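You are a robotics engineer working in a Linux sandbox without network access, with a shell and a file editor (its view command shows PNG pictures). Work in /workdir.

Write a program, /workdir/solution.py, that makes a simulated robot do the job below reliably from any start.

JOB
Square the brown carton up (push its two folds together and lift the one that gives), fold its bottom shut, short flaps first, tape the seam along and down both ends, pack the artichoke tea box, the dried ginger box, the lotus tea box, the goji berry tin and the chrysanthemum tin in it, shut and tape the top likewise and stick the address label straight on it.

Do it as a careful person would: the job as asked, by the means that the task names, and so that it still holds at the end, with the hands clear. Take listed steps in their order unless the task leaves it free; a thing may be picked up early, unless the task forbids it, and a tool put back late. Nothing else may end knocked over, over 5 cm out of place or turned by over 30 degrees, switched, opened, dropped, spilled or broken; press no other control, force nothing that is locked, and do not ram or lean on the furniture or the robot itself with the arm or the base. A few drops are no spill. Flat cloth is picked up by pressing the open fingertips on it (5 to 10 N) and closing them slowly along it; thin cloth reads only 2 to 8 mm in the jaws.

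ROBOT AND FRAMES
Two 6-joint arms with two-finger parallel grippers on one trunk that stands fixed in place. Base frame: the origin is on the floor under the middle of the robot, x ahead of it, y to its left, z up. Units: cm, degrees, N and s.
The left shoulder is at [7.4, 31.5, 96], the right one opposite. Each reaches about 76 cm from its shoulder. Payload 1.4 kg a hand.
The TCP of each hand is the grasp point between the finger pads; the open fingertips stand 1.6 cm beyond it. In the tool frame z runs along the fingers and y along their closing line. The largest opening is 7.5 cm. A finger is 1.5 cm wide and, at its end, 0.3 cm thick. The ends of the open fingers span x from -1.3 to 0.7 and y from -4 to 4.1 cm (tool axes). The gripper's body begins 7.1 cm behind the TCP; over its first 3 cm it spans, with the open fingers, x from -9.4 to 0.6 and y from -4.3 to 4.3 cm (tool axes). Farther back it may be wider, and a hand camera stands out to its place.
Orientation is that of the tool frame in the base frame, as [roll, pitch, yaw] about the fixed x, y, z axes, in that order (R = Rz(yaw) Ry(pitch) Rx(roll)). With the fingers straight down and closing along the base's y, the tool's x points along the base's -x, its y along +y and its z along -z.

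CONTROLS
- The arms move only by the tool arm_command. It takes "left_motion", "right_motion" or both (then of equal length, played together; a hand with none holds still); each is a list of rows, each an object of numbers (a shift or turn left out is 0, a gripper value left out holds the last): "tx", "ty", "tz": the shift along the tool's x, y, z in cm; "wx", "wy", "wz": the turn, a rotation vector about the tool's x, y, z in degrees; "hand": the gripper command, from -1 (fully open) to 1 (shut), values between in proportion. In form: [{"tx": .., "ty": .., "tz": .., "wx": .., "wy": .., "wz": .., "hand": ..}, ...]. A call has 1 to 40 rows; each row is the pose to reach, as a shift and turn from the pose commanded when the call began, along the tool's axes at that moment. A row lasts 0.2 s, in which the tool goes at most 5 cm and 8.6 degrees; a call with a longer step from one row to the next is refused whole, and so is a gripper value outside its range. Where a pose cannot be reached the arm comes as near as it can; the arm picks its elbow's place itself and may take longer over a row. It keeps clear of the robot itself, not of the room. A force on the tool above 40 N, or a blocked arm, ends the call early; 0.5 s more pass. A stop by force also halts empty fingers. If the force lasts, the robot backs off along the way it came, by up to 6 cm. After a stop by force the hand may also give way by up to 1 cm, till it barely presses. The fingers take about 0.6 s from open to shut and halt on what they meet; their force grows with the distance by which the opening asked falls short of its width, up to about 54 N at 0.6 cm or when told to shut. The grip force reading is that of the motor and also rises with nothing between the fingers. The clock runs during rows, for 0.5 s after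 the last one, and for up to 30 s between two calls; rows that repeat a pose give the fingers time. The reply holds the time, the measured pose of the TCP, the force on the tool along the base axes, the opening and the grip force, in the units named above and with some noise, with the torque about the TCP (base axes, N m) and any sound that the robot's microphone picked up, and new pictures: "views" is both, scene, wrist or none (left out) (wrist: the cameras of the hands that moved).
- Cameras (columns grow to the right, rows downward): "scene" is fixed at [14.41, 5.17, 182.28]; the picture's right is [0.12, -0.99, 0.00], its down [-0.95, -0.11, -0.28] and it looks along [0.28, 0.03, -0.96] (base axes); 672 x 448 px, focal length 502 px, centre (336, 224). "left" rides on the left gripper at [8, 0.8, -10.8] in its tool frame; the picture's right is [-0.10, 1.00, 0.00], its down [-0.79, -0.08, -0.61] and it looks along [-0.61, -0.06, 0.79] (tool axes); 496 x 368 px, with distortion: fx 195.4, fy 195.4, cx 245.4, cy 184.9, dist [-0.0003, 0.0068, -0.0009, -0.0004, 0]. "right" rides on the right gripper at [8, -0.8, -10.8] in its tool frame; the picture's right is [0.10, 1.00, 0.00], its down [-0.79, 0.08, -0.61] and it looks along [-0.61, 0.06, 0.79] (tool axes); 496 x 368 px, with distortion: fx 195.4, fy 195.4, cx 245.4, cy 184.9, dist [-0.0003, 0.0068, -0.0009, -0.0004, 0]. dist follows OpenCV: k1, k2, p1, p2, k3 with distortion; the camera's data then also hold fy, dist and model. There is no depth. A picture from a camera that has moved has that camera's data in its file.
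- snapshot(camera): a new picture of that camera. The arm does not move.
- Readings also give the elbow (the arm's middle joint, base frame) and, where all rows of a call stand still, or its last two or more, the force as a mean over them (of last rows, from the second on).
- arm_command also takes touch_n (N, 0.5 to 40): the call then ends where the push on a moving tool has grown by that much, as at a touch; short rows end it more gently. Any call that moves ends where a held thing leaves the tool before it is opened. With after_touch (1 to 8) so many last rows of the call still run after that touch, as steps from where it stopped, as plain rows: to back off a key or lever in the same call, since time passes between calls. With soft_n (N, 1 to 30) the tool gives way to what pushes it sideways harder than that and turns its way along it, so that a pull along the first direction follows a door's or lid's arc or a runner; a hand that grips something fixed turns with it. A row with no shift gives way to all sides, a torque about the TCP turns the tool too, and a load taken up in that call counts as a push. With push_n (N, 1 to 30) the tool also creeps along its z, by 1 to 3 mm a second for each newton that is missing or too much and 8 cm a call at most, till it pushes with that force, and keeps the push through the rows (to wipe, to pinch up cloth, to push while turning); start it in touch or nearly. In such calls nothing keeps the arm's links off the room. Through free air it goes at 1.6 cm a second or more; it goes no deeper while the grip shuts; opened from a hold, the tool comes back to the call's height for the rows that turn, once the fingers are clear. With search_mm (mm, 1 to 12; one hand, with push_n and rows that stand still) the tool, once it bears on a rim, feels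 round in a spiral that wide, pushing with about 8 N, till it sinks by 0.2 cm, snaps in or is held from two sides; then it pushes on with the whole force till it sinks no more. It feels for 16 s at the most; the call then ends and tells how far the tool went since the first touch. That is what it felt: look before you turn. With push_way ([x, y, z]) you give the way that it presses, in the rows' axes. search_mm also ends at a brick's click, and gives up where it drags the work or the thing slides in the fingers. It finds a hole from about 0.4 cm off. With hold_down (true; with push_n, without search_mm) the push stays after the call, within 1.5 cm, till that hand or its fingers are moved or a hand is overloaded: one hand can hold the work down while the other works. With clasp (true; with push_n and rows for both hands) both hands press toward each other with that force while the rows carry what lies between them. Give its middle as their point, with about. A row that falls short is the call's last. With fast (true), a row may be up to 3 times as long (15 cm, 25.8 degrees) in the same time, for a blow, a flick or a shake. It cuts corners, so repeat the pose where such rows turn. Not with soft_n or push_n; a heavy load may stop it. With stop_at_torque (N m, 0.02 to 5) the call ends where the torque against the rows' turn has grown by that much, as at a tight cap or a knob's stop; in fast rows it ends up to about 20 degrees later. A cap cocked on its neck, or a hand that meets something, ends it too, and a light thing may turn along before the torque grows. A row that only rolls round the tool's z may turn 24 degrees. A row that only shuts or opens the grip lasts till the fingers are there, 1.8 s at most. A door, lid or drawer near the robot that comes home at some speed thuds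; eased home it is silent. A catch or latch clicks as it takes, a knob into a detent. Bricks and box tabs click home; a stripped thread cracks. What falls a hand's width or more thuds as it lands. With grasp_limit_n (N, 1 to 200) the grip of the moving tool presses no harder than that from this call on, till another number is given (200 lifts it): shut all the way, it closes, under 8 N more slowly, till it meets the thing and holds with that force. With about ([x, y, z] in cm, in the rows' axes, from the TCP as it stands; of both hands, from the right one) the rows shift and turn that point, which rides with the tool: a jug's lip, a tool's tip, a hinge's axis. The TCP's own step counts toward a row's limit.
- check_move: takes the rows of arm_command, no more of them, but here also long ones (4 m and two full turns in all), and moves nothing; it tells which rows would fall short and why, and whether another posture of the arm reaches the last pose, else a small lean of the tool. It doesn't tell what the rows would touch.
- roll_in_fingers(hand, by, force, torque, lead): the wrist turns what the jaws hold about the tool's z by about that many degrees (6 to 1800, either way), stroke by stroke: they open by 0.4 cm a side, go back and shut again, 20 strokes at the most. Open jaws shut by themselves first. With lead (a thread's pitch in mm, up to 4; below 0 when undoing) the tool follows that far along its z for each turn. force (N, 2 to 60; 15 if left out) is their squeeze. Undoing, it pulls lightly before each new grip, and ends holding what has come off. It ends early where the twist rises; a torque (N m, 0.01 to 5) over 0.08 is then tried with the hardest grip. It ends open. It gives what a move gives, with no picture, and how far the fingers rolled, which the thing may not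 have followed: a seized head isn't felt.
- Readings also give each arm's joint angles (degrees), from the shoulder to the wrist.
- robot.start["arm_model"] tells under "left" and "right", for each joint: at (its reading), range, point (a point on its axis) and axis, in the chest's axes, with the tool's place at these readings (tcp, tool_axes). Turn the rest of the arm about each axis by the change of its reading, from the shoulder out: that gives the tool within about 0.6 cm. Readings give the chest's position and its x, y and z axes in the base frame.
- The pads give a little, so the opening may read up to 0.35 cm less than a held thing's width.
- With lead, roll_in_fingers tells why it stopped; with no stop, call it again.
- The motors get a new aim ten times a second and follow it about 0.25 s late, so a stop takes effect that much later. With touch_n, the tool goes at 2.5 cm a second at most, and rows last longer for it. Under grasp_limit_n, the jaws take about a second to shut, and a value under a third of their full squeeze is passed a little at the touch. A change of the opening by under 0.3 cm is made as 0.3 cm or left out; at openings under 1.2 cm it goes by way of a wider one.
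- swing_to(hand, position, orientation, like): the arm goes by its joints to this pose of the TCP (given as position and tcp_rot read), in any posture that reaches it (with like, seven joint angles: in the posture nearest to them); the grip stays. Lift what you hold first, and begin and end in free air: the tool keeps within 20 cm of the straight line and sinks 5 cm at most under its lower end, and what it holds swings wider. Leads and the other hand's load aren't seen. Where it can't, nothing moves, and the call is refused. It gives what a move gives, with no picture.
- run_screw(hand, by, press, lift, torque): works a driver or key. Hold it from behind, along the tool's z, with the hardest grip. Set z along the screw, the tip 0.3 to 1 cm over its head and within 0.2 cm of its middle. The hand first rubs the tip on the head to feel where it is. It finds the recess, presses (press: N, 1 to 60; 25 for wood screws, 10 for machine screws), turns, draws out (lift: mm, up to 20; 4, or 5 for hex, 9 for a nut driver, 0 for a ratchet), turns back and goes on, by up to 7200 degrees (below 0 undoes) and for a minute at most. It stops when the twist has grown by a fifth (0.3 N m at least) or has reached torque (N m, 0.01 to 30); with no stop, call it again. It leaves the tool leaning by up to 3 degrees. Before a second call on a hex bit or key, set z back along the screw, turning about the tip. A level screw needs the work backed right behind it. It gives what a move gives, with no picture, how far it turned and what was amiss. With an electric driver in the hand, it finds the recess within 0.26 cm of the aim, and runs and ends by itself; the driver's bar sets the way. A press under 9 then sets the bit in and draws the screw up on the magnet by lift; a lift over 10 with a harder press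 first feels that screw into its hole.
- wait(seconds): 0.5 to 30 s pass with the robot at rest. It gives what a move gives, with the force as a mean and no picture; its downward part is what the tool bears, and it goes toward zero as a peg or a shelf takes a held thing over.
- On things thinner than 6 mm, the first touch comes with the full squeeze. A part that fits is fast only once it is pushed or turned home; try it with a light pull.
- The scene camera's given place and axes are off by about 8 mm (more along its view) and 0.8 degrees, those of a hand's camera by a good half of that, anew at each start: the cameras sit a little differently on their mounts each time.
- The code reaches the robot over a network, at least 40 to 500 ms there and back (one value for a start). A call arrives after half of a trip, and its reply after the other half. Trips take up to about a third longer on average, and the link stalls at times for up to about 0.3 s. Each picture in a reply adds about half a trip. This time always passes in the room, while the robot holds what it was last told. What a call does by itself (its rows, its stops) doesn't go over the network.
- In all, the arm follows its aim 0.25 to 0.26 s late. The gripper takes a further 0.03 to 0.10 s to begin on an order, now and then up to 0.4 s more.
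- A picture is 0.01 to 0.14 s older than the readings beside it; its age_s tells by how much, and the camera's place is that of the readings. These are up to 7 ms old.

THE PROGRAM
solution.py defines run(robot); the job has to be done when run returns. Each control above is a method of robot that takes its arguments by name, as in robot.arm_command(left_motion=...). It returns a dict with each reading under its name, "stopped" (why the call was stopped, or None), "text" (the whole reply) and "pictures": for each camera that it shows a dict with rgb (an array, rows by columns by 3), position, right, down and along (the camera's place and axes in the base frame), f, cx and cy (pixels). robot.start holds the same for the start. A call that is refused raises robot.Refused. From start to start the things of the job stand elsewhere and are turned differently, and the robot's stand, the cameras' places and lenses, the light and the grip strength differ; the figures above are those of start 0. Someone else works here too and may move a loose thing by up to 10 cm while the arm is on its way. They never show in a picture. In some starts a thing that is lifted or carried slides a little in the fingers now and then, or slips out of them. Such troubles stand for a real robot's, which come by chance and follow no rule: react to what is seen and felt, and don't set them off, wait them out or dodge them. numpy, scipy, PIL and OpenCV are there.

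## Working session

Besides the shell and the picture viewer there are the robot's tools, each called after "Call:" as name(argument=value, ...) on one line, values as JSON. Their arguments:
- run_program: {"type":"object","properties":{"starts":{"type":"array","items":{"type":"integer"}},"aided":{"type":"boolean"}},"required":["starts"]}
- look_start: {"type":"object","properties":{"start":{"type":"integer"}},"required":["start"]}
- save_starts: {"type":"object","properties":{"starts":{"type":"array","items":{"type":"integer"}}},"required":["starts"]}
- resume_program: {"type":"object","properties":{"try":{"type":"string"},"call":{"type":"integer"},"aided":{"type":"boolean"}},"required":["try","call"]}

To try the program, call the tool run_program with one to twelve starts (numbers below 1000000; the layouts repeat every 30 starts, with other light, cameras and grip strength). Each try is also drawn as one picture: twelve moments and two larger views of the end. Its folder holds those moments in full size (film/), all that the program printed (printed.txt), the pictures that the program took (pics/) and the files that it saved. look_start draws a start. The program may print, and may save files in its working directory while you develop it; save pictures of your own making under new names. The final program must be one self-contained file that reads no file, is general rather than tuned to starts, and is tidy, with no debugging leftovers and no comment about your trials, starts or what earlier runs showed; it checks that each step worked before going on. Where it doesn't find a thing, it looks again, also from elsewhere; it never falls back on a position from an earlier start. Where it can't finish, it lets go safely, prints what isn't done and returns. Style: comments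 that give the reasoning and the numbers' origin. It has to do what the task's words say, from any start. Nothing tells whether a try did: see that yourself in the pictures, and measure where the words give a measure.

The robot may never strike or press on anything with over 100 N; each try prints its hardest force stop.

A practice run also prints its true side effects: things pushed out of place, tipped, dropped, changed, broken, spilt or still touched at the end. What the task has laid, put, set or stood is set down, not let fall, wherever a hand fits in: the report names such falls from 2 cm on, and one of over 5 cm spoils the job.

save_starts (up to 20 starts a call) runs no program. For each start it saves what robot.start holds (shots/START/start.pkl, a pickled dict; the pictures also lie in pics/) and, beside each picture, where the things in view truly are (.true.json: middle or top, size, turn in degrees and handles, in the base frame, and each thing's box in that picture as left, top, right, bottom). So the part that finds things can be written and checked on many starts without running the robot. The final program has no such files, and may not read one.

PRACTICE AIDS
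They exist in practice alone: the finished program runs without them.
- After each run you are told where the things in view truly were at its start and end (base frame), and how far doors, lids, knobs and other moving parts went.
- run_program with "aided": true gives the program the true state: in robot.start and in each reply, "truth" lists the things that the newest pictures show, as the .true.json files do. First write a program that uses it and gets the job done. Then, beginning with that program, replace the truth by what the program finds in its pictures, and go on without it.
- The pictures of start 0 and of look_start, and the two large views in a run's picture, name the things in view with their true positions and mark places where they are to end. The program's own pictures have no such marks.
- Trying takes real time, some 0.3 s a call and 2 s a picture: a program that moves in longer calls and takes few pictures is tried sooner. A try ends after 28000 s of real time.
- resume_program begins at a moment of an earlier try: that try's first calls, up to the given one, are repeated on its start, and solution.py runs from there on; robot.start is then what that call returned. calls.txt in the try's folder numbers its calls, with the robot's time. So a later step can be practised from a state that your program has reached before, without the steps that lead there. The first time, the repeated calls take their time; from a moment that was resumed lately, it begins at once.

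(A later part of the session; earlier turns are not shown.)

Call:
run_program(starts=[29,27,26,12], aided=true)

```text
start 29: the program ran to its end; ended at 18 s after 18 calls; force stops 0; side effects: hp box back is still touched; hp box left is still touched; picture: runs/005_start29/film.png
truly, at the start (base frame, cm): brown carton middle [46.8, 1.0, 74.2], turned -90.0 degrees; artichoke tea box middle [65.0, 31.5, 76.8], turned -90.0 degrees; brown carton inside top [42.3, 1.0, 81.8], turned -90.0 degrees; dried ginger box middle [57.6, 31.5, 76.8], turned -90.0 degrees; lotus tea box middle [50.2, 31.5, 76.8], turned -90.0 degrees; goji berry tin middle [62.8, 20.7, 76.8], turned -90.0 degrees; chrysanthemum tin middle [52.8, 20.7, 76.8], turned -90.0 degrees; address label middle [57.7, -31.5, 81.5], turned -90.0 degrees; brown carton right bottom flap middle [38.3, -17.5, 74.4], turned to -0.0 degrees (shut 90.0, open 0.0); brown carton back bottom flap middle [37.9, -14.0, 75.1], turned to 0.0 degrees (shut 90.0, open 0.0); label feeder middle [60.3, -31.5, 77.7], turned -90.0 degrees; red tape gun middle [39.3, 29.0, 76.9], turned -90.0 degrees; brown carton back wall middle [46.8, -14.0, 75.1], turned to 178.0 degrees (shut 90.0, open 0.0); water cooler cool paddle middle [64.3, 59.5, 80.1], turned to -0.0 degrees (shut 0.0, open 22.0); water cooler cold paddle middle [64.3, 70.5, 80.1], turned to -0.0 degrees (shut 0.0, open 22.0); brown carton back top flap middle [55.7, -14.0, 75.1], turned to 0.0 degrees (shut 90.0, open 0.0)
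truly, at the end (base frame, cm): brown carton middle [46.7, 1.2, 75.7], turned -92.0 degrees; artichoke tea box middle [65.0, 31.5, 76.8], turned -90.0 degrees; brown carton inside top [42.3, 2.4, 83.3], turned -92.0 degrees; dried ginger box middle [57.6, 31.5, 76.8], turned -90.0 degrees; lotus tea box middle [50.2, 31.5, 76.8], turned -90.0 degrees; goji berry tin middle [62.8, 20.7, 76.8], turned -90.0 degrees; chrysanthemum tin middle [52.8, 20.7, 76.8], turned -90.0 degrees; address label middle [57.7, -31.5, 81.5], turned -90.0 degrees; brown carton left wall middle [46.8, 4.8, 75.9], turned to 2.0 degrees (shut 90.0, open 0.0); brown carton right wall middle [46.1, -17.1, 78.5], turned to 2.0 degrees (shut 90.0, open 0.0); brown carton right bottom flap middle [37.6, -16.8, 78.6], turned to -0.0 degrees (shut 90.0, open 0.0); brown carton left bottom flap middle [38.3, 5.1, 75.9], turned to 0.0 degrees (shut 90.0, open 0.0); brown carton back wall middle [46.2, -13.5, 78.7], turned to 178.0 degrees (shut 90.0, open 0.0); brown carton back bottom flap middle [37.3, -13.2, 78.7], turned to 0.0 degrees (shut 90.0, open 0.0); brown carton left top flap middle [55.3, 4.5, 75.8], turned to 0.0 degrees (shut 90.0, open 0.0); brown carton front bottom flap middle [37.8, 1.5, 75.7], turned to 0.0 degrees (shut 90.0, open 0.0)
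truly, parts that move: brown carton right bottom flap turns from 90 (shut) to 0 (open) degrees: -0 at the start, -0 to -0 on the way, -0 at the end; brown carton back bottom flap turns from 90 (shut) to 0 (open) degrees: 0 at the start, 0 to 0 on the way, 0 at the end; brown carton back wall turns from 90 (shut) to 0 (open) degrees: 178 at the start, 178 to 178 on the way, 178 at the end; water cooler cool paddle turns from 0 (shut) to 22 (open) degrees: -0 at the start, -0 to -0 on the way, -0 at the end; water cooler cold paddle turns from 0 (shut) to 22 (open) degrees: -0 at the start, -0 to -0 on the way, -0 at the end; brown carton back top flap turns from 90 (shut) to 0 (open) degrees: 0 at the start, 0 to 0 on the way, 0 at the end; brown carton left wall turns from 90 (shut) to 0 (open) degrees: 2 at the start, 2 to 2 on the way, 2 at the end; brown carton left bottom flap turns from 90 (shut) to 0 (open) degrees: 0 at the start, 0 to 0 on the way, 0 at the end
the force on the tool changed by as much as was asked; the 
5 t7.7 r27 touch |l [45.5 14.2 75.8] e[0. 0. 0.] a0.0 F[0 0 0] w0.00 |r [ 43.3 -26.6  75.4] e[0. 0. 0.] a0.0 F[0 0 1] w0.00
[45.8        12.2        74.32717968] [ 43.8        -25.2         73.92990754]
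8 t9.2 r35 push |l [45.4 12.4 76. ] e[-0.   0.3  0.1] a0.5 F[-1  1  0] w0.00 |r [ 43.1 -25.1  75.4] e[-0.  -0.4  0. ] a0.8 F[ 3  1 -3] w0.00
     C ([46.9, 1.1, 74.2], -90.0, 0) lw=2 rw=2 rbf=-0 lbf=0 bw=178 bbf=0 ltf=0 fbf=0
9 t10.1 r40 push |l [45.4 12.3 75.9] e[0.  0.7 0.1] a1.1 F[1 2 2] w0.00 |r [ 43.  -25.   75.4] e[-0.1 -0.8 -0. ] a1.6 F[-1 -2  1] w0.00
     C ([46.9, 1.1, 74.2], -90.0, 0) lw=2 rw=2 rbf=-0 lbf=0 bw=178 bbf=0 ltf=0 fbf=0
10 t10.9 r45 push |l [45.4 12.3 75.8] e[0.1 1.2 0. ] a1.8 F[-2  4  1] w0.00 |r [ 42.9 -25.   75.4] e[-0.2 -1.2  0. ] a2.4 F[-1 -2  0] w0.00
     C ([46.9, 1.2, 74.2], -91.0, 0) lw=2 rw=2 rbf=-0 lbf=0 bw=178 bbf=0 ltf=0 fbf=0
11 t11.8 r49 push |l [45.5 12.2 75.9] e[0.1 1.6 0.1] a2.7 F[-2  4  2] w0.00 |r [ 42.8 -24.9  75.4] e[-0.3 -1.7  0. ] a3.4 F[-5 -5  1] w0.00
     C ([46.9, 1.2, 74.2], -91.0, 0) lw=2 rw=2 rbf=-0 lbf=0 bw=178 bbf=0 ltf=0 fbf=0
12 t12.6 r54 push |l [45.5 12.2 75.9] e[0.1 2.3 0.1] a3.9 F[-2  6  2] w0.00 |r [ 42.7 -24.8  75.4] e[-0.4 -2.4  0.1] a5.1 F[-1 -6  0] w0.00
     C ([46.8, 1.2, 74.2], -91.0, 0) lw=2 rw=2 rbf=-0 lbf=0 bw=178 bbf=0 ltf=0 fbf=0
13 t13.4 r59 push |l [45.5 12.1 75.8] e[0.1 3.  0. ] a5.3 F[-3  8  4] w0.00 |r [ 42.7 -24.8  75.4] e[-0.4 -3.1  0. ] a6.5 F[-3 -8  2] w0.00
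     C ([46.8, 1.2, 74.2], -91.0, 0) lw=2 rw=2 rbf=-0 lbf=0 bw=178 bbf=0 ltf=0 fbf=0
14 t14.2 r65 push |l [45.5 12.  75.8] e[0.1 3.6 0. ] a6.7 F[-6 11  6] w0.00 |r [ 42.6 -24.7  75.4] e[-0.5 -3.8  0.1] a8.1 F[-1 -8  0] w0.00
     C ([46.8, 1.2, 74.2], -91.0, 0) lw=2 rw=2 rbf=-0 lbf=0 bw=178 bbf=0 ltf=0 fbf=0
15 t15.3 r71 th5 |l [45.6 12.2 75.9] e[0.2 1.6 0.1] a3.7 F[3 2 4] w0.00 |r [ 42.4 -24.8  76. ] e[-0.7 -1.7 -0.6] a4.4 F[ 1 -2 -2] w0.00
     C ([46.8, 1.2, 74.3], -92.0, 1) lw=2 rw=2 rbf=-0 lbf=0 bw=178 bbf=0 ltf=0 fbf=0
16 t16.3 r76 th12 |l [45.5 12.2 75.9] e[0.2 1.6 0. ] a3.7 F[0 3 3] w0.00 |r [ 42.4 -24.7  77.6] e[-0.7 -1.8 -0.7] a4.3 F[ 0 -3 -3] w0.00
     C ([46.8, 1.2, 74.8], -92.0, 3) lw=2 rw=2 rbf=-0 lbf=0 bw=178 bbf=0 ltf=0 fbf=0
17 t17.3 r82 th25 |l [45.5 12.2 75.9] e[0.2 1.6 0. ] a3.7 F[1 2 2] w0.00 |r [ 42.2 -24.3  80.6] e[-0.9 -2.5 -0.6] a5.6 F[-1 -5 -1] w0.00
     C ([46.7, 1.2, 75.7], -92.0, 8) lw=2 rw=2 rbf=-0 lbf=0 bw=178 bbf=0 ltf=0 fbf=0

start 27: the program ran to its end; ended at 15 s after 14 calls; force stops 0; side effects: hp box right is still touched; hp box left is still touched; picture: runs/005_start27/film.png
truly, at the start (base frame, cm): brown carton middle [46.8, 1.0, 74.2], turned -90.0 degrees; artichoke tea box middle [65.0, 31.5, 76.8], turned -90.0 degrees; brown carton inside top [42.3, 1.0, 81.8], turned -90.0 degrees; dried ginger box middle [57.6, 31.5, 76.8], turned -90.0 degrees; lotus tea box middle [50.2, 31.5, 76.8], turned -90.0 degrees; goji berry tin middle [62.8, 20.7, 76.8], turned -90.0 degrees; chrysanthemum tin middle [52.8, 20.7, 76.8], turned -90.0 degrees; address label middle [57.7, -31.5, 81.5], turned -90.0 degrees; brown carton back bottom flap middle [37.9, -14.0, 75.1], turned to 0.0 degrees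 (shut 90.0, open 0.0); brown carton front bottom flap middle [37.9, 1.0, 74.2], turned to 0.0 degrees (shut 90.0, open 0.0); brown carton back wall middle [46.8, -14.0, 75.1], turned to 178.0 degrees (shut 90.0, open 0.0); brown carton left bottom flap middle [38.3, 4.5, 74.8], turned to 0.0 degrees (shut 90.0, open 0.0); brown carton left wall middle [46.8, 4.5, 74.8], turned to 2.0 degrees (shut 90.0, open 0.0); brown carton back top flap middle [55.7, -14.0, 75.1], turned to 0.0 degrees (shut 90.0, open 0.0); brown carton front top flap middle [55.7, 1.0, 74.2], turned to 0.0 degrees (shut 90.0, open 0.0); brown carton left top flap middle [55.3, 4.5, 74.8], turned to 0.0 degrees (shut 90.0, open 0.0)
truly, at the end (base frame, cm): brown carton middle [47.1, 1.2, 75.5], turned -89.0 degrees; artichoke tea box middle [65.0, 31.5, 76.8], turned -90.0 degrees; brown carton inside top [42.6, 2.0, 83.1], turned -89.0 degrees; dried ginger box middle [57.6, 31.5, 76.8], turned -90.0 degrees; lotus tea box middle [50.2, 31.5, 76.8], turned -90.0 degrees; goji berry tin middle [62.8, 20.7, 76.8], turned -90.0 degrees; chrysanthemum tin middle [52.8, 20.7, 76.8], turned -90.0 degrees; address label middle [57.7, -31.5, 81.5], turned -90.0 degrees; brown carton left wall middle [47.0, 4.7, 75.7], turned to 2.0 degrees (shut 90.0, open 0.0); brown carton right wall middle [47.5, -17.2, 78.0], turned to 2.0 degrees (shut 90.0, open 0.0); brown carton right bottom flap middle [39.0, -17.3, 78.0], turned to -0.0 degrees (shut 90.0, open 0.0); brown carton left bottom flap middle [38.5, 4.6, 75.7], turned to 0.0 degrees (shut 90.0, open 0.0); brown carton back wall middle [47.4, -13.6, 78.2], turned to 178.0 degrees (shut 90.0, open 0.0); brown carton left top flap middle [55.5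, 4.9, 75.7], turned to 0.0 degrees (shut 90.0, open 0.0); brown carton back bottom flap middle [38.5, -13.8, 78.2], turned to 0.0 degrees (shut 90.0, open 0.0); brown carton front bottom flap middle [38.2, 1.0, 75.5], turned to 0.0 degrees (shut 90.0, open 0.0)
truly, parts that move: brown carton back bottom flap turns from 90 (shut) to 0 (open) degrees: 0 at the start, 0 to 0 on the way, 0 at the end; brown carton front bottom flap turns from 90 (shut) to 0 (open) degrees: 0 at the start, 0 to 0 on the way, 0 at the end; brown carton back wall turns from 90 (shut) to 0 (open) degrees: 178 at the start, 178 to 178 on the way, 178 at the end; brown carton left bottom flap turns from 90 (shut) to 0 (open) degrees: 0 at the start, 0 to 0 on the way, 0 at the end; brown carton left wall turns from 90 (shut) to 0 (open) degrees: 2 at the start, 2 to 2 on the way, 2 at the end; brown carton back top flap turns from 90 (shut) to 0 (open) degrees: 0 at the start, 0 to 0 on the way, 0 at the end; brown carton front top flap turns from 90 (shut) to 0 (open) degrees: 0 at the start, 0 to 0 on the way, 0 at the end; brown carton left top flap turns from 90 (shut) to 0 (open) degrees: 0 at the start, 0 to 0 on the way, 0 at the end
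wall 10:03:30
variant 1
3 t4.4 r15 above |l [45.4 14.  77.3] e[ 0.  -0.1  0.3] a0.1 F[-4  1  2] w0.00 |r [ 43.4 -27.8  76.9] e[ 0.1 -0.1  0.3] a0.2 F[0 0 0] w0.00
   STOP stopped in row 6 (left hand): the force on the tool changed by as much as was asked; the c
   STOP stopped in row 5 (right hand): the force on the tool changed by as much as was asked; the 
5 t7.9 r27 touch |l [45.4 14.1 75.6] e[0. 0. 0.] a0.0 F[ 1  1 -1] w0.00 |r [ 43.2 -27.9  75.4] e[0. 0. 0.] a0.0 F[0 0 0] w0.00
[45.8        12.2        74.11717968] [ 43.8        -25.2         74.34685916]
8 t9.8 r37 push |l [45.4 12.4 75.8] e[-0.   0.3  0.2] a0.3 F[-2  1  0] w0.00 |r [ 43.8 -26.1  75.5] e[ 0.5 -0.8  0.1] a1.2 F[ 1 -3  2] w0.00
     C ([46.8, 1.0, 74.2], -90.0, 0) lw=2 rw=2 rbf=-0 lbf=0 bw=178 ltf=0 bbf=0 fbf=0
9 t10.7 r42 push |l [45.4 12.3 75.6] e[0.1 1.  0. ] a1.4 F[-3  3  1] w0.00 |r [ 43.8 -25.9  75.5] e[ 0.5 -1.4  0.1] a2.2 F[-3 -4  4] w0.00
     C ([46.8, 1.1, 74.2], -90.0, 0) lw=2 rw=2 rbf=-0 lbf=0 bw=178 ltf=0 bbf=0 fbf=0
10 t11.6 r47 push |l [45.4 12.3 75.6] e[0.1 1.7 0. ] a2.8 F[-3  4  3] w0.00 |r [ 43.8 -25.8  75.5] e[ 0.6 -2.1  0.1] a2.9 F[ -2 -10   5] w0.00
     C ([46.9, 1.1, 74.2], -90.0, 0) lw=2 rw=2 rbf=-0 lbf=0 bw=178 ltf=0 bbf=0 fbf=0
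11 t12.4 r52 th5 |l [45.4 12.3 75.6] e[0.1 1.7 0. ] a2.7 F[-1  6  2] w0.00 |r [ 43.8 -25.9  75.6] e[ 0.5 -1.7 -1. ] a3.3 F[ 0 -6 -1] w0.00
     C ([46.8, 1.1, 74.2], -90.0, 0) lw=2 rw=2 rbf=-0 lbf=0 bw=178 ltf=0 bbf=0 fbf=0
12 t13.5 r58 th12 |l [45.4 12.3 75.6] e[0.1 1.7 0. ] a2.7 F[-3  5  2] w0.00 |r [ 44.1 -25.8  77.2] e[ 0.8 -1.9 -1.1] a4.6 F[ 1 -4 -1] w0.00
     C ([46.9, 1.1, 74.6], -90.0, 2) lw=2 rw=2 rbf=-0 lbf=0 bw=178 ltf=0 bbf=0 fbf=0
13 t14.5 r64 th25 |l [45.4 12.3 75.6] e[0.1 1.7 0. ] a2.8 F[-2  5  2] w0.00 |r [ 44.6 -25.4  80.2] e[ 1.3 -2.6 -1.1] a6.7 F[ 2 -8 -1] w0.00
     C ([47.1, 1.2, 75.5], -89.0, 7) lw=2 rw=2 rbf=-0 lbf=0 bw=178 ltf=0 bbf=0 fbf=0

start 26: the program ran to its end; ended at 16 s after 14 calls; force stops 0; side effects: hp box right is still touched; hp box left is still touched; picture: runs/005_start26/film.png
truly, at the start (base frame, cm): brown carton middle [46.8, 1.0, 74.2], turned -90.0 degrees; artichoke tea box middle [65.0, 31.5, 76.8], turned -90.0 degrees; brown carton inside top [42.3, 1.0, 81.8], turned -90.0 degrees; dried ginger box middle [57.6, 31.5, 76.8], turned -90.0 degrees; lotus tea box middle [50.2, 31.5, 76.8], turned -90.0 degrees; goji berry tin middle [62.8, 20.7, 76.8], turned -90.0 degrees; chrysanthemum tin middle [52.8, 20.7, 76.8], turned -90.0 degrees; address label middle [57.7, -31.5, 81.5], turned -90.0 degrees; brown carton front bottom flap middle [37.9, 1.0, 74.2], turned to 0.0 degrees (shut 90.0, open 0.0); brown carton left bottom flap middle [38.3, 4.5, 74.8], turned to 0.0 degrees (shut 90.0, open 0.0); brown carton back bottom flap middle [37.9, -14.0, 75.1], turned to 0.0 degrees (shut 90.0, open 0.0); brown carton left wall middle [46.8, 4.5, 74.8], turned to 2.0 degrees (shut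 90.0, open 0.0); brown carton back wall middle [46.8, -14.0, 75.1], turned to 178.0 degrees (shut 90.0, open 0.0); brown carton left top flap middle [55.3, 4.5, 74.8], turned to 0.0 degrees (shut 90.0, open 0.0); brown carton front top flap middle [55.7, 1.0, 74.2], turned to 0.0 degrees (shut 90.0, open 0.0); brown carton back top flap middle [55.7, -14.0, 75.1], turned to 0.0 degrees (shut 90.0, open 0.0)
truly, at the end (base frame, cm): brown carton middle [46.9, 1.0, 76.0], turned -90.0 degrees; artichoke tea box middle [65.0, 31.5, 76.8], turned -90.0 degrees; brown carton inside top [42.4, 2.2, 83.6], turned -90.0 degrees; dried ginger box middle [57.6, 31.5, 76.8], turned -90.0 degrees; lotus tea box middle [50.2, 31.5, 76.8], turned -90.0 degrees; goji berry tin middle [62.8, 20.7, 76.8], turned -90.0 degrees; chrysanthemum tin middle [52.8, 20.7, 76.8], turned -90.0 degrees; address label middle [57.7, -31.5, 81.5], turned -90.0 degrees; brown carton right wall middle [47.0, -17.2, 79.4], turned to 2.0 degrees (shut 90.0, open 0.0); brown carton left wall middle [46.9, 4.5, 76.1], turned to 2.0 degrees (shut 90.0, open 0.0); brown carton right bottom flap middle [38.5, -17.3, 79.4], turned to -0.0 degrees (shut 90.0, open 0.0); brown carton back wall middle [47.0, -13.7, 79.4], turned to 178.0 degrees (shut 90.0, open 0.0); brown carton left bottom flap middle [38.4, 4.5, 76.1], turned to 0.0 degrees (shut 90.0, open 0.0); brown carton back bottom flap middle [38.1, -13.7, 79.4], turned to 0.0 degrees (shut 90.0, open 0.0); brown carton left top flap middle [55.4, 4.6, 76.1], turned to 0.0 degrees (shut 90.0, open 0.0); brown carton right top flap middle [55.5, -17.2, 79.4], turned to -0.0 degrees (shut 90.0, open 0.0)
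truly, parts that move: brown carton front bottom flap turns from 90 (shut) to 0 (open) degrees: 0 at the start, 0 to 0 on the way, 0 at the end; brown carton left bottom flap turns from 90 (shut) to 0 (open) degrees: 0 at the start, 0 to 0 on the way, 0 at the end; brown carton back bottom flap turns from 90 (shut) to 0 (open) degrees: 0 at the start, 0 to 0 on the way, 0 at the end; brown carton left wall turns from 90 (shut) to 0 (open) degrees: 2 at the start, 2 to 2 on the way, 2 at the end; brown carton back wall turns from 90 (shut) to 0 (open) degrees: 178 at the start, 178 to 178 on the way, 178 at the end; brown carton left top flap turns from 90 (shut) to 0 (open) degrees: 0 at the start, 0 to 0 on the way, 0 at the end; brown carton front top flap turns from 90 (shut) to 0 (open) degrees: 0 at the start, 0 to 0 on the way, 0 at the end; brown carton back top flap turns from 90 (shut) to 0 (open) degrees: 0 at the start, 0 to 0 on the way, 0 at the end
wall 10:03:30
variant 2
3 t4.8 r16 above |l [45.5 14.1 77.3] e[ 0.2 -0.   0.3] a0.3 F[0 0 0] w0.00 |r [ 43.2 -26.   79.7] e[ 0.1 -0.2  0.1] a0.5 F[0 0 0] w7.51
   STOP stopped in row 5 (left hand): the force on the tool changed by as much as was asked; the c
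   STOP stopped in row 5 (right hand): the force on the tool changed by as much as was asked; the 
5 t8.3 r28 touch |l [45.5 14.1 75.9] e[0. 0. 0.] a0.0 F[0 1 0] w0.00 |r [ 43.2 -26.1  78.4] e[0. 0. 0.] a0.0 F[0 0 1] w7.51
[45.8        12.2        74.39717968] [ 43.8        -25.2         74.37293016]
8 t10.6 r40 push |l [45.4 12.2 76. ] e[0.  0.1 0.1] a0.4 F[-2  1  1] w0.00 |r [ 43.5 -23.8  78.4] e[ 0.4 -0.5 -0.1] a1.1 F[ 3 -4  0] w7.49
     C ([46.8, 1.1, 74.2], -90.0, 0) rw=2 lw=2 rbf=-0 lbf=0 bw=178 bbf=0 ltf=0 fbf=0
9 t11.6 r46 push |l [45.5 12.1 75.9] e[ 0.1  0.7 -0. ] a0.9 F[-2  3  1] w0.00 |r [ 43.5 -23.2  78.4] e[ 0.4 -0.7 -0.1] a1.4 F[ 2 -5  1] w7.51
     C ([46.8, 1.1, 74.3], -90.0, 1) rw=2 lw=2 rbf=-0 bw=178 lbf=0 bbf=0 ltf=0 rtf=-0
10 t12.6 r51 push |l [45.4 11.7 75.8] e[ 0.1  1.1 -0. ] a1.6 F[-5  2  2] w0.00 |r [ 43.5 -22.7  78.4] e[ 0.4 -0.9 -0.1] a1.8 F[ 1 -5  1] w7.51
     C ([46.9, 0.9, 74.5], -90.0, 1) rw=2 rbf=-0 lw=2 bw=178 bbf=0 lbf=0 ltf=0 rtf=-0
11 t13.6 r57 th5 |l [45.5 11.7 75.9] e[ 0.1  1.1 -0. ] a1.6 F[-2  4  1] w0.00 |r [ 43.1 -22.8  78.9] e[-0.  -0.5 -0.8] a1.2 F[ 1 -1 -3] w7.51
     C ([46.7, 0.8, 74.6], -91.0, 2) rw=2 rbf=-0 lw=2 bw=178 bbf=0 lbf=0 ltf=0 rtf=-0
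12 t14.8 r64 th12 |l [45.5 11.7 75.9] e[ 0.1  1.1 -0. ] a1.6 F[-2  3  1] w0.00 |r [ 43.3 -22.6  80.8] e[ 0.2 -0.6 -0.6] a1.8 F[ 3 -4 -2] w7.51
     C ([46.8, 0.9, 75.1], -90.0, 5) rw=2 rbf=-0 lw=2 bw=178 bbf=0 lbf=0 ltf=0 rtf=-0
13 t15.9 r70 th25 |l [45.5 11.7 75.9] e[ 0.1  1.1 -0. ] a1.6 F[-1  3  1] w0.00 |r [ 43.7 -22.   83.6] e[ 0.6 -1.1 -0.7] a3.2 F[ 3 -5 -3] w7.51
     C ([46.9, 1.0, 76.0], -90.0, 10) rw=2 lw=2 rbf=-0 bw=178 lbf=0 bbf=0 ltf=0 rtf=-0

start 12: the program ran to its end; ended at 16 s after 14 calls; force stops 0; side effects: hp box right is still touched; hp box left is still touched; picture: runs/005_start12/film.png
truly, at the start (base frame, cm): brown carton middle [46.8, 1.1, 74.2], turned -90.0 degrees; artichoke tea box middle [65.0, 31.5, 76.8], turned -90.0 degrees; brown carton inside top [42.3, 1.1, 81.8], turned -90.0 degrees; dried ginger box middle [57.6, 31.5, 76.8], turned -90.0 degrees; lotus tea box middle [50.2, 31.5, 76.8], turned -90.0 degrees; goji berry tin middle [62.8, 20.7, 76.8], turned -90.0 degrees; chrysanthemum tin middle [52.8, 20.7, 76.8], turned -90.0 degrees; address label middle [57.6, -30.8, 81.5], turned -84.0 degrees; brown carton front bottom flap middle [37.9, 1.1, 74.2], turned to 0.0 degrees (shut 90.0, open 0.0); brown carton left bottom flap middle [38.3, 4.6, 74.8], turned to 0.0 degrees (shut 90.0, open 0.0); brown carton back bottom flap middle [37.9, -13.9, 75.1], turned to 0.0 degrees (shut 90.0, open 0.0); brown carton left wall middle [46.7, 4.6, 74.8], turned to 2.0 degrees (shut 90.0, open 0.0); brown carton back wall middle [46.8, -13.9, 75.1], turned to 178.0 degrees (shut 90.0, open 0.0); red tape gun middle [39.3, 29.0, 76.9], turned -90.0 degrees; brown carton left top flap middle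 [55.2, 4.6, 74.8], turned to 0.0 degrees (shut 90.0, open 0.0); brown carton front top flap middle [55.6, 1.1, 74.2], turned to 0.0 degrees (shut 90.0, open 0.0)
truly, at the end (base frame, cm): brown carton middle [46.8, 1.4, 75.7], turned -91.0 degrees; artichoke tea box middle [65.0, 31.5, 76.8], turned -90.0 degrees; brown carton inside top [42.4, 2.4, 83.3], turned -91.0 degrees; dried ginger box middle [57.6, 31.5, 76.8], turned -90.0 degrees; lotus tea box middle [50.2, 31.5, 76.8], turned -90.0 degrees; goji berry tin middle [62.8, 20.7, 76.8], turned -90.0 degrees; chrysanthemum tin middle [52.8, 20.7, 76.8], turned -90.0 degrees; address label middle [57.6, -30.8, 81.5], turned -84.0 degrees; brown carton left wall middle [46.9, 4.9, 75.8], turned to 2.0 degrees (shut 90.0, open 0.0); brown carton right wall middle [46.7, -17.0, 78.4], turned to 2.0 degrees (shut 90.0, open 0.0); brown carton right bottom flap middle [38.2, -16.9, 78.4], turned to -0.0 degrees (shut 90.0, open 0.0); brown carton left bottom flap middle [38.4, 5.0, 75.8], turned to 0.0 degrees (shut 90.0, open 0.0); brown carton back wall middle [46.7, -13.4, 78.6], turned to 178.0 degrees (shut 90.0, open 0.0); brown carton left top flap middle [55.4, 4.8, 75.8], turned to 0.0 degrees (shut 90.0, open 0.0); brown carton back bottom flap middle [37.8, -13.3, 78.6], turned to 0.0 degrees (shut 90.0, open 0.0); brown carton front bottom flap middle [38.0, 1.4, 75.7], turned to 0.0 degrees (shut 90.0, open 0.0)
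truly, parts that move: brown carton front bottom flap turns from 90 (shut) to 0 (open) degrees: 0 at the start, 0 to 0 on the way, 0 at the end; brown carton left bottom flap turns from 90 (shut) to 0 (open) degrees: 0 at the start, 0 to 0 on the way, 0 at the end; brown carton back bottom flap turns from 90 (shut) to 0 (open) degrees: 0 at the start, 0 to 0 on the way, 0 at the end; brown carton left wall turns from 90 (shut) to 0 (open) degrees: 2 at the start, 2 to 2 on the way, 2 at the end; brown carton back wall turns from 90 (shut) to 0 (open) degrees: 178 at the start, 178 to 178 on the way, 178 at the end; brown carton left top flap turns from 90 (shut) to 0 (open) degrees: 0 at the start, 0 to 0 on the way, 0 at the end; brown carton front top flap turns from 90 (shut) to 0 (open) degrees: 0 at the start, 0 to 0 on the way, 0 at the end; brown carton right wall turns from 90 (shut) to 0 (open) degrees: 2 at the start, 2 to 2 on the way, 2 at the end
wall 10:03:31
variant 3
3 t4.6 r15 above |l [45.5 14.2 77.2] e[0.1 0.  0.3] a0.3 F[ 0 -1  1] w0.00 |r [ 43.3 -27.2  77.2] e[ 0.2 -0.1  0.4] a0.3 F[1 0 1] w0.00
   STOP stopped in row 5 (left hand): the force on the tool changed by as much as was asked; the c
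   STOP stopped in row 6 (right hand): the force on the tool changed by as much as was asked; the 
5 t8.4 r29 touch |l [45.3 14.3 75.6] e[-0.  0. -0.] a0.0 F[0 0 0] w0.00 |r [ 43.3 -27.3  75.2] e[0. 0. 0.] a0.0 F[-1  1  0] w0.00
[45.8        12.3        74.11717968] [ 43.8        -25.1         73.83735882]
8 t10.7 r40 push |l [45.5 12.5 75.7] e[0.1 0.3 0.1] a0.2 F[-1  1  0] w0.00 |r [ 43.2 -25.2  75.2] e[ 0.1 -0.6 -0. ] a0.9 F[ 0 -2  3] w0.00
     C ([46.9, 1.3, 74.2], -90.0, 0) lw=2 rw=2 rbf=-0 lbf=0 bw=178 bbf=0 ltf=0 fbf=0
9 t11.6 r45 push |l [45.5 12.4 75.6] e[0.1 1.  0. ] a1.1 F[-3  3  0] w0.00 |r [ 43.3 -25.1  75.2] e[ 0.1 -1.2  0. ] a2.5 F[-1 -4  3] w0.00
     C ([46.9, 1.3, 74.2], -90.0, 0) lw=2 rw=2 rbf=-0 lbf=0 bw=178 bbf=0 ltf=0 fbf=0
10 t12.5 r50 push |l [45.5 12.3 75.6] e[0.1 1.6 0. ] a2.6 F[-4  5  2] w0.00 |r [ 43.3 -25.   75.2] e[ 0.2 -1.9  0. ] a3.9 F[-3 -6  5] w0.00
     C ([46.9, 1.3, 74.2], -90.0, 0) lw=2 rw=2 rbf=-0 lbf=0 bw=178 bbf=0 ltf=0 fbf=0
11 t13.4 r56 th5 |l [45.5 12.3 75.6] e[0.1 1.6 0. ] a2.6 F[-2  5  5] w0.00 |r [ 42.9 -25.   75.6] e[-0.2 -1.5 -0.8] a3.9 F[-1 -4 -2] w0.00
     C ([46.8, 1.3, 74.3], -91.0, 0) lw=2 rw=2 rbf=-0 lbf=0 bw=178 bbf=0 ltf=0 fbf=0
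12 t14.6 r62 th12 |l [45.5 12.3 75.6] e[0.1 1.6 0. ] a2.6 F[-3  3  3] w0.00 |r [ 43.  -25.   77.4] e[-0.1 -1.7 -0.7] a4.0 F[ 4 -4 -4] w0.00
     C ([46.8, 1.3, 74.8], -91.0, 3) lw=2 rw=2 rbf=-0 lbf=0 bw=178 ltf=0 bbf=0 fbf=0
13 t15.7 r69 th25 |l [45.5 12.4 75.6] e[0.1 1.7 0. ] a2.6 F[-2  5  4] w0.00 |r [ 43.2 -24.6  80.3] e[ 0.  -2.5 -0.8] a5.4 F[-1 -6 -1] w0.00
     C ([46.8, 1.4, 75.7], -91.0, 8) lw=2 rw=2 rbf=-0 lbf=0 bw=178 ltf=0 bbf=0 fbf=0
```

```bash
cd /workdir; for d in $(ls -d runs/* | tail -4); do echo $d; cat $d/printed.txt | cut -c1-170; done
```

```text
runs/005_start12
wall 10:03:31
variant 3
3 t4.6 r15 above |l [45.5 14.2 77.2] e[0.1 0.  0.3] a0.3 F[ 0 -1  1] w0.00 |r [ 43.3 -27.2  77.2] e[ 0.2 -0.1  0.4] a0.3 F[1 0 1] w0.00
   STOP stopped in row 5 (left hand): the force on the tool changed by as much as was asked; the c
   STOP stopped in row 6 (right hand): the force on the tool changed by as much as was asked; the 
5 t8.4 r29 touch |l [45.3 14.3 75.6] e[-0.  0. -0.] a0.0 F[0 0 0] w0.00 |r [ 43.3 -27.3  75.2] e[0. 0. 0.] a0.0 F[-1  1  0] w0.00
[45.8        12.3        74.11717968] [ 43.8        -25.1         73.83735882]
8 t10.7 r40 push |l [45.5 12.5 75.7] e[0.1 0.3 0.1] a0.2 F[-1  1  0] w0.00 |r [ 43.2 -25.2  75.2] e[ 0.1 -0.6 -0. ] a0.9 F[ 0 -2  3] w0.00
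     C ([46.9, 1.3, 74.2], -90.0, 0) lw=2 rw=2 rbf=-0 lbf=0 bw=178 bbf=0 ltf=0 fbf=0
9 t11.6 r45 push |l [45.5 12.4 75.6] e[0.1 1.  0. ] a1.1 F[-3  3  0] w0.00 |r [ 43.3 -25.1  75.2] e[ 0.1 -1.2  0. ] a2.5 F[-1 -4  3] w0.00
     C ([46.9, 1.3, 74.2], -90.0, 0) lw=2 rw=2 rbf=-0 lbf=0 bw=178 bbf=0 ltf=0 fbf=0
10 t12.5 r50 push |l [45.5 12.3 75.6] e[0.1 1.6 0. ] a2.6 F[-4  5  2] w0.00 |r [ 43.3 -25.   75.2] e[ 0.2 -1.9  0. ] a3.9 F[-3 -6  5] w0.00
     C ([46.9, 1.3, 74.2], -90.0, 0) lw=2 rw=2 rbf=-0 lbf=0 bw=178 bbf=0 ltf=0 fbf=0
11 t13.4 r56 th5 |l [45.5 12.3 75.6] e[0.1 1.6 0. ] a2.6 F[-2  5  5] w0.00 |r [ 42.9 -25.   75.6] e[-0.2 -1.5 -0.8] a3.9 F[-1 -4 -2] w0.00
     C ([46.8, 1.3, 74.3], -91.0, 0) lw=2 rw=2 rbf=-0 lbf=0 bw=178 bbf=0 ltf=0 fbf=0
12 t14.6 r62 th12 |l [45.5 12.3 75.6] e[0.1 1.6 0. ] a2.6 F[-3  3  3] w0.00 |r [ 43.  -25.   77.4] e[-0.1 -1.7 -0.7] a4.0 F[ 4 -4 -4] w0.00
     C ([46.8, 1.3, 74.8], -91.0, 3) lw=2 rw=2 rbf=-0 lbf=0 bw=178 ltf=0 bbf=0 fbf=0
13 t15.7 r69 th25 |l [45.5 12.4 75.6] e[0.1 1.7 0. ] a2.6 F[-2  5  4] w0.00 |r [ 43.2 -24.6  80.3] e[ 0.  -2.5 -0.8] a5.4 F[-1 -6 -1] w0.00
     C ([46.8, 1.4, 75.7], -91.0, 8) lw=2 rw=2 rbf=-0 lbf=0 bw=178 ltf=0 bbf=0 fbf=0
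runs/005_start26
wall 10:03:30
variant 2
3 t4.8 r16 above |l [45.5 14.1 77.3] e[ 0.2 -0.   0.3] a0.3 F[0 0 0] w0.00 |r [ 43.2 -26.   79.7] e[ 0.1 -0.2  0.1] a0.5 F[0 0 0] w7.51
   STOP stopped in row 5 (left hand): the force on the tool changed by as much as was asked; the c
   STOP stopped in row 5 (right hand): the force on the tool changed by as much as was asked; the 
5 t8.3 r28 touch |l [45.5 14.1 75.9] e[0. 0. 0.] a0.0 F[0 1 0] w0.00 |r [ 43.2 -26.1  78.4] e[0. 0. 0.] a0.0 F[0 0 1] w7.51
[45.8        12.2        74.39717968] [ 43.8        -25.2         74.37293016]
8 t10.6 r40 push |l [45.4 12.2 76. ] e[0.  0.1 0.1] a0.4 F[-2  1  1] w0.00 |r [ 43.5 -23.8  78.4] e[ 0.4 -0.5 -0.1] a1.1 F[ 3 -4  0] w7.49
     C ([46.8, 1.1, 74.2], -90.0, 0) rw=2 lw=2 rbf=-0 lbf=0 bw=178 bbf=0 ltf=0 fbf=0
9 t11.6 r46 push |l [45.5 12.1 75.9] e[ 0.1  0.7 -0. ] a0.9 F[-2  3  1] w0.00 |r [ 43.5 -23.2  78.4] e[ 0.4 -0.7 -0.1] a1.4 F[ 2 -5  1] w7.51
     C ([46.8, 1.1, 74.3], -90.0, 1) rw=2 lw=2 rbf=-0 bw=178 lbf=0 bbf=0 ltf=0 rtf=-0
10 t12.6 r51 push |l [45.4 11.7 75.8] e[ 0.1  1.1 -0. ] a1.6 F[-5  2  2] w0.00 |r [ 43.5 -22.7  78.4] e[ 0.4 -0.9 -0.1] a1.8 F[ 1 -5  1] w7.51
     C ([46.9, 0.9, 74.5], -90.0, 1) rw=2 rbf=-0 lw=2 bw=178 bbf=0 lbf=0 ltf=0 rtf=-0
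11 t13.6 r57 th5 |l [45.5 11.7 75.9] e[ 0.1  1.1 -0. ] a1.6 F[-2  4  1] w0.00 |r [ 43.1 -22.8  78.9] e[-0.  -0.5 -0.8] a1.2 F[ 1 -1 -3] w7.51
     C ([46.7, 0.8, 74.6], -91.0, 2) rw=2 rbf=-0 lw=2 bw=178 bbf=0 lbf=0 ltf=0 rtf=-0
12 t14.8 r64 th12 |l [45.5 11.7 75.9] e[ 0.1  1.1 -0. ] a1.6 F[-2  3  1] w0.00 |r [ 43.3 -22.6  80.8] e[ 0.2 -0.6 -0.6] a1.8 F[ 3 -4 -2] w7.51
     C ([46.8, 0.9, 75.1], -90.0, 5) rw=2 rbf=-0 lw=2 bw=178 bbf=0 lbf=0 ltf=0 rtf=-0
13 t15.9 r70 th25 |l [45.5 11.7 75.9] e[ 0.1  1.1 -0. ] a1.6 F[-1  3  1] w0.00 |r [ 43.7 -22.   83.6] e[ 0.6 -1.1 -0.7] a3.2 F[ 3 -5 -3] w7.51
     C ([46.9, 1.0, 76.0], -90.0, 10) rw=2 lw=2 rbf=-0 bw=178 lbf=0 bbf=0 ltf=0 rtf=-0
runs/005_start27
wall 10:03:30
variant 1
3 t4.4 r15 above |l [45.4 14.  77.3] e[ 0.  -0.1  0.3] a0.1 F[-4  1  2] w0.00 |r [ 43.4 -27.8  76.9] e[ 0.1 -0.1  0.3] a0.2 F[0 0 0] w0.00
   STOP stopped in row 6 (left hand): the force on the tool changed by as much as was asked; the c
   STOP stopped in row 5 (right hand): the force on the tool changed by as much as was asked; the 
5 t7.9 r27 touch |l [45.4 14.1 75.6] e[0. 0. 0.] a0.0 F[ 1  1 -1] w0.00 |r [ 43.2 -27.9  75.4] e[0. 0. 0.] a0.0 F[0 0 0] w0.00
[45.8        12.2        74.11717968] [ 43.8        -25.2         74.34685916]
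8 t9.8 r37 push |l [45.4 12.4 75.8] e[-0.   0.3  0.2] a0.3 F[-2  1  0] w0.00 |r [ 43.8 -26.1  75.5] e[ 0.5 -0.8  0.1] a1.2 F[ 1 -3  2] w0.00
     C ([46.8, 1.0, 74.2], -90.0, 0) lw=2 rw=2 rbf=-0 lbf=0 bw=178 ltf=0 bbf=0 fbf=0
9 t10.7 r42 push |l [45.4 12.3 75.6] e[0.1 1.  0. ] a1.4 F[-3  3  1] w0.00 |r [ 43.8 -25.9  75.5] e[ 0.5 -1.4  0.1] a2.2 F[-3 -4  4] w0.00
     C ([46.8, 1.1, 74.2], -90.0, 0) lw=2 rw=2 rbf=-0 lbf=0 bw=178 ltf=0 bbf=0 fbf=0
10 t11.6 r47 push |l [45.4 12.3 75.6] e[0.1 1.7 0. ] a2.8 F[-3  4  3] w0.00 |r [ 43.8 -25.8  75.5] e[ 0.6 -2.1  0.1] a2.9 F[ -2 -10   5] w0.00
     C ([46.9, 1.1, 74.2], -90.0, 0) lw=2 rw=2 rbf=-0 lbf=0 bw=178 ltf=0 bbf=0 fbf=0
11 t12.4 r52 th5 |l [45.4 12.3 75.6] e[0.1 1.7 0. ] a2.7 F[-1  6  2] w0.00 |r [ 43.8 -25.9  75.6] e[ 0.5 -1.7 -1. ] a3.3 F[ 0 -6 -1] w0.00
     C ([46.8, 1.1, 74.2], -90.0, 0) lw=2 rw=2 rbf=-0 lbf=0 bw=178 ltf=0 bbf=0 fbf=0
12 t13.5 r58 th12 |l [45.4 12.3 75.6] e[0.1 1.7 0. ] a2.7 F[-3  5  2] w0.00 |r [ 44.1 -25.8  77.2] e[ 0.8 -1.9 -1.1] a4.6 F[ 1 -4 -1] w0.00
     C ([46.9, 1.1, 74.6], -90.0, 2) lw=2 rw=2 rbf=-0 lbf=0 bw=178 ltf=0 bbf=0 fbf=0
13 t14.5 r64 th25 |l [45.4 12.3 75.6] e[0.1 1.7 0. ] a2.8 F[-2  5  2] w0.00 |r [ 44.6 -25.4  80.2] e[ 1.3 -2.6 -1.1] a6.7 F[ 2 -8 -1] w0.00
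     C ([47.1, 1.2, 75.5], -89.0, 7) lw=2 rw=2 rbf=-0 lbf=0 bw=178 ltf=0 bbf=0 fbf=0
runs/005_start29
wall 10:03:32
variant 0
3 t4.1 r14 above |l [45.5 14.1 77.3] e[0.1 0.  0.3] a0.4 F[-1  0  1] w0.00 |r [ 43.2 -26.6  77.2] e[0.1 0.1 0.3] a0.3 F[3 0 1] w0.00
   STOP stopped in row 5 (left hand): the force on the tool changed by as much as was asked; the c
   STOP stopped in row 6 (right hand): the force on the tool changed by as much as was asked; the 
5 t7.7 r27 touch |l [45.5 14.2 75.8] e[0. 0. 0.] a0.0 F[0 0 0] w0.00 |r [ 43.3 -26.6  75.4] e[0. 0. 0.] a0.0 F[0 0 1] w0.00
[45.8        12.2        74.32717968] [ 43.8        -25.2         73.92990754]
8 t9.2 r35 push |l [45.4 12.4 76. ] e[-0.   0.3  0.1] a0.5 F[-1  1  0] w0.00 |r [ 43.1 -25.1  75.4] e[-0.  -0.4  0. ] a0.8 F[ 3  1 -3] w0.00
     C ([46.9, 1.1, 74.2], -90.0, 0) lw=2 rw=2 rbf=-0 lbf=0 bw=178 bbf=0 ltf=0 fbf=0
9 t10.1 r40 push |l [45.4 12.3 75.9] e[0.  0.7 0.1] a1.1 F[1 2 2] w0.00 |r [ 43.  -25.   75.4] e[-0.1 -0.8 -0. ] a1.6 F[-1 -2  1] w0.00
     C ([46.9, 1.1, 74.2], -90.0, 0) lw=2 rw=2 rbf=-0 lbf=0 bw=178 bbf=0 ltf=0 fbf=0
10 t10.9 r45 push |l [45.4 12.3 75.8] e[0.1 1.2 0. ] a1.8 F[-2  4  1] w0.00 |r [ 42.9 -25.   75.4] e[-0.2 -1.2  0. ] a2.4 F[-1 -2  0] w0.00
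     C ([46.9, 1.2, 74.2], -91.0, 0) lw=2 rw=2 rbf=-0 lbf=0 bw=178 bbf=0 ltf=0 fbf=0
11 t11.8 r49 push |l [45.5 12.2 75.9] e[0.1 1.6 0.1] a2.7 F[-2  4  2] w0.00 |r [ 42.8 -24.9  75.4] e[-0.3 -1.7  0. ] a3.4 F[-5 -5  1] w0.00
     C ([46.9, 1.2, 74.2], -91.0, 0) lw=2 rw=2 rbf=-0 lbf=0 bw=178 bbf=0 ltf=0 fbf=0
12 t12.6 r54 push |l [45.5 12.2 75.9] e[0.1 2.3 0.1] a3.9 F[-2  6  2] w0.00 |r [ 42.7 -24.8  75.4] e[-0.4 -2.4  0.1] a5.1 F[-1 -6  0] w0.00
     C ([46.8, 1.2, 74.2], -91.0, 0) lw=2 rw=2 rbf=-0 lbf=0 bw=178 bbf=0 ltf=0 fbf=0
13 t13.4 r59 push |l [45.5 12.1 75.8] e[0.1 3.  0. ] a5.3 F[-3  8  4] w0.00 |r [ 42.7 -24.8  75.4] e[-0.4 -3.1  0. ] a6.5 F[-3 -8  2] w0.00
     C ([46.8, 1.2, 74.2], -91.0, 0) lw=2 rw=2 rbf=-0 lbf=0 bw=178 bbf=0 ltf=0 fbf=0
14 t14.2 r65 push |l [45.5 12.  75.8] e[0.1 3.6 0. ] a6.7 F[-6 11  6] w0.00 |r [ 42.6 -24.7  75.4] e[-0.5 -3.8  0.1] a8.1 F[-1 -8  0] w0.00
     C ([46.8, 1.2, 74.2], -91.0, 0) lw=2 rw=2 rbf=-0 lbf=0 bw=178 bbf=0 ltf=0 fbf=0
15 t15.3 r71 th5 |l [45.6 12.2 75.9] e[0.2 1.6 0.1] a3.7 F[3 2 4] w0.00 |r [ 42.4 -24.8  76. ] e[-0.7 -1.7 -0.6] a4.4 F[ 1 -2 -2] w0.00
     C ([46.8, 1.2, 74.3], -92.0, 1) lw=2 rw=2 rbf=-0 lbf=0 bw=178 bbf=0 ltf=0 fbf=0
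16 t16.3 r76 th12 |l [45.5 12.2 75.9] e[0.2 1.6 0. ] a3.7 F[0 3 3] w0.00 |r [ 42.4 -24.7  77.6] e[-0.7 -1.8 -0.7] a4.3 F[ 0 -3 -3] w0.00
     C ([46.8, 1.2, 74.8], -92.0, 3) lw=2 rw=2 rbf=-0 lbf=0 bw=178 bbf=0 ltf=0 fbf=0
17 t17.3 r82 th25 |l [45.5 12.2 75.9] e[0.2 1.6 0. ] a3.7 F[1 2 2] w0.00 |r [ 42.2 -24.3  80.6] e[-0.9 -2.5 -0.6] a5.6 F[-1 -5 -1] w0.00
     C ([46.7, 1.2, 75.7], -92.0, 8) lw=2 rw=2 rbf=-0 lbf=0 bw=178 bbf=0 ltf=0 fbf=0
```

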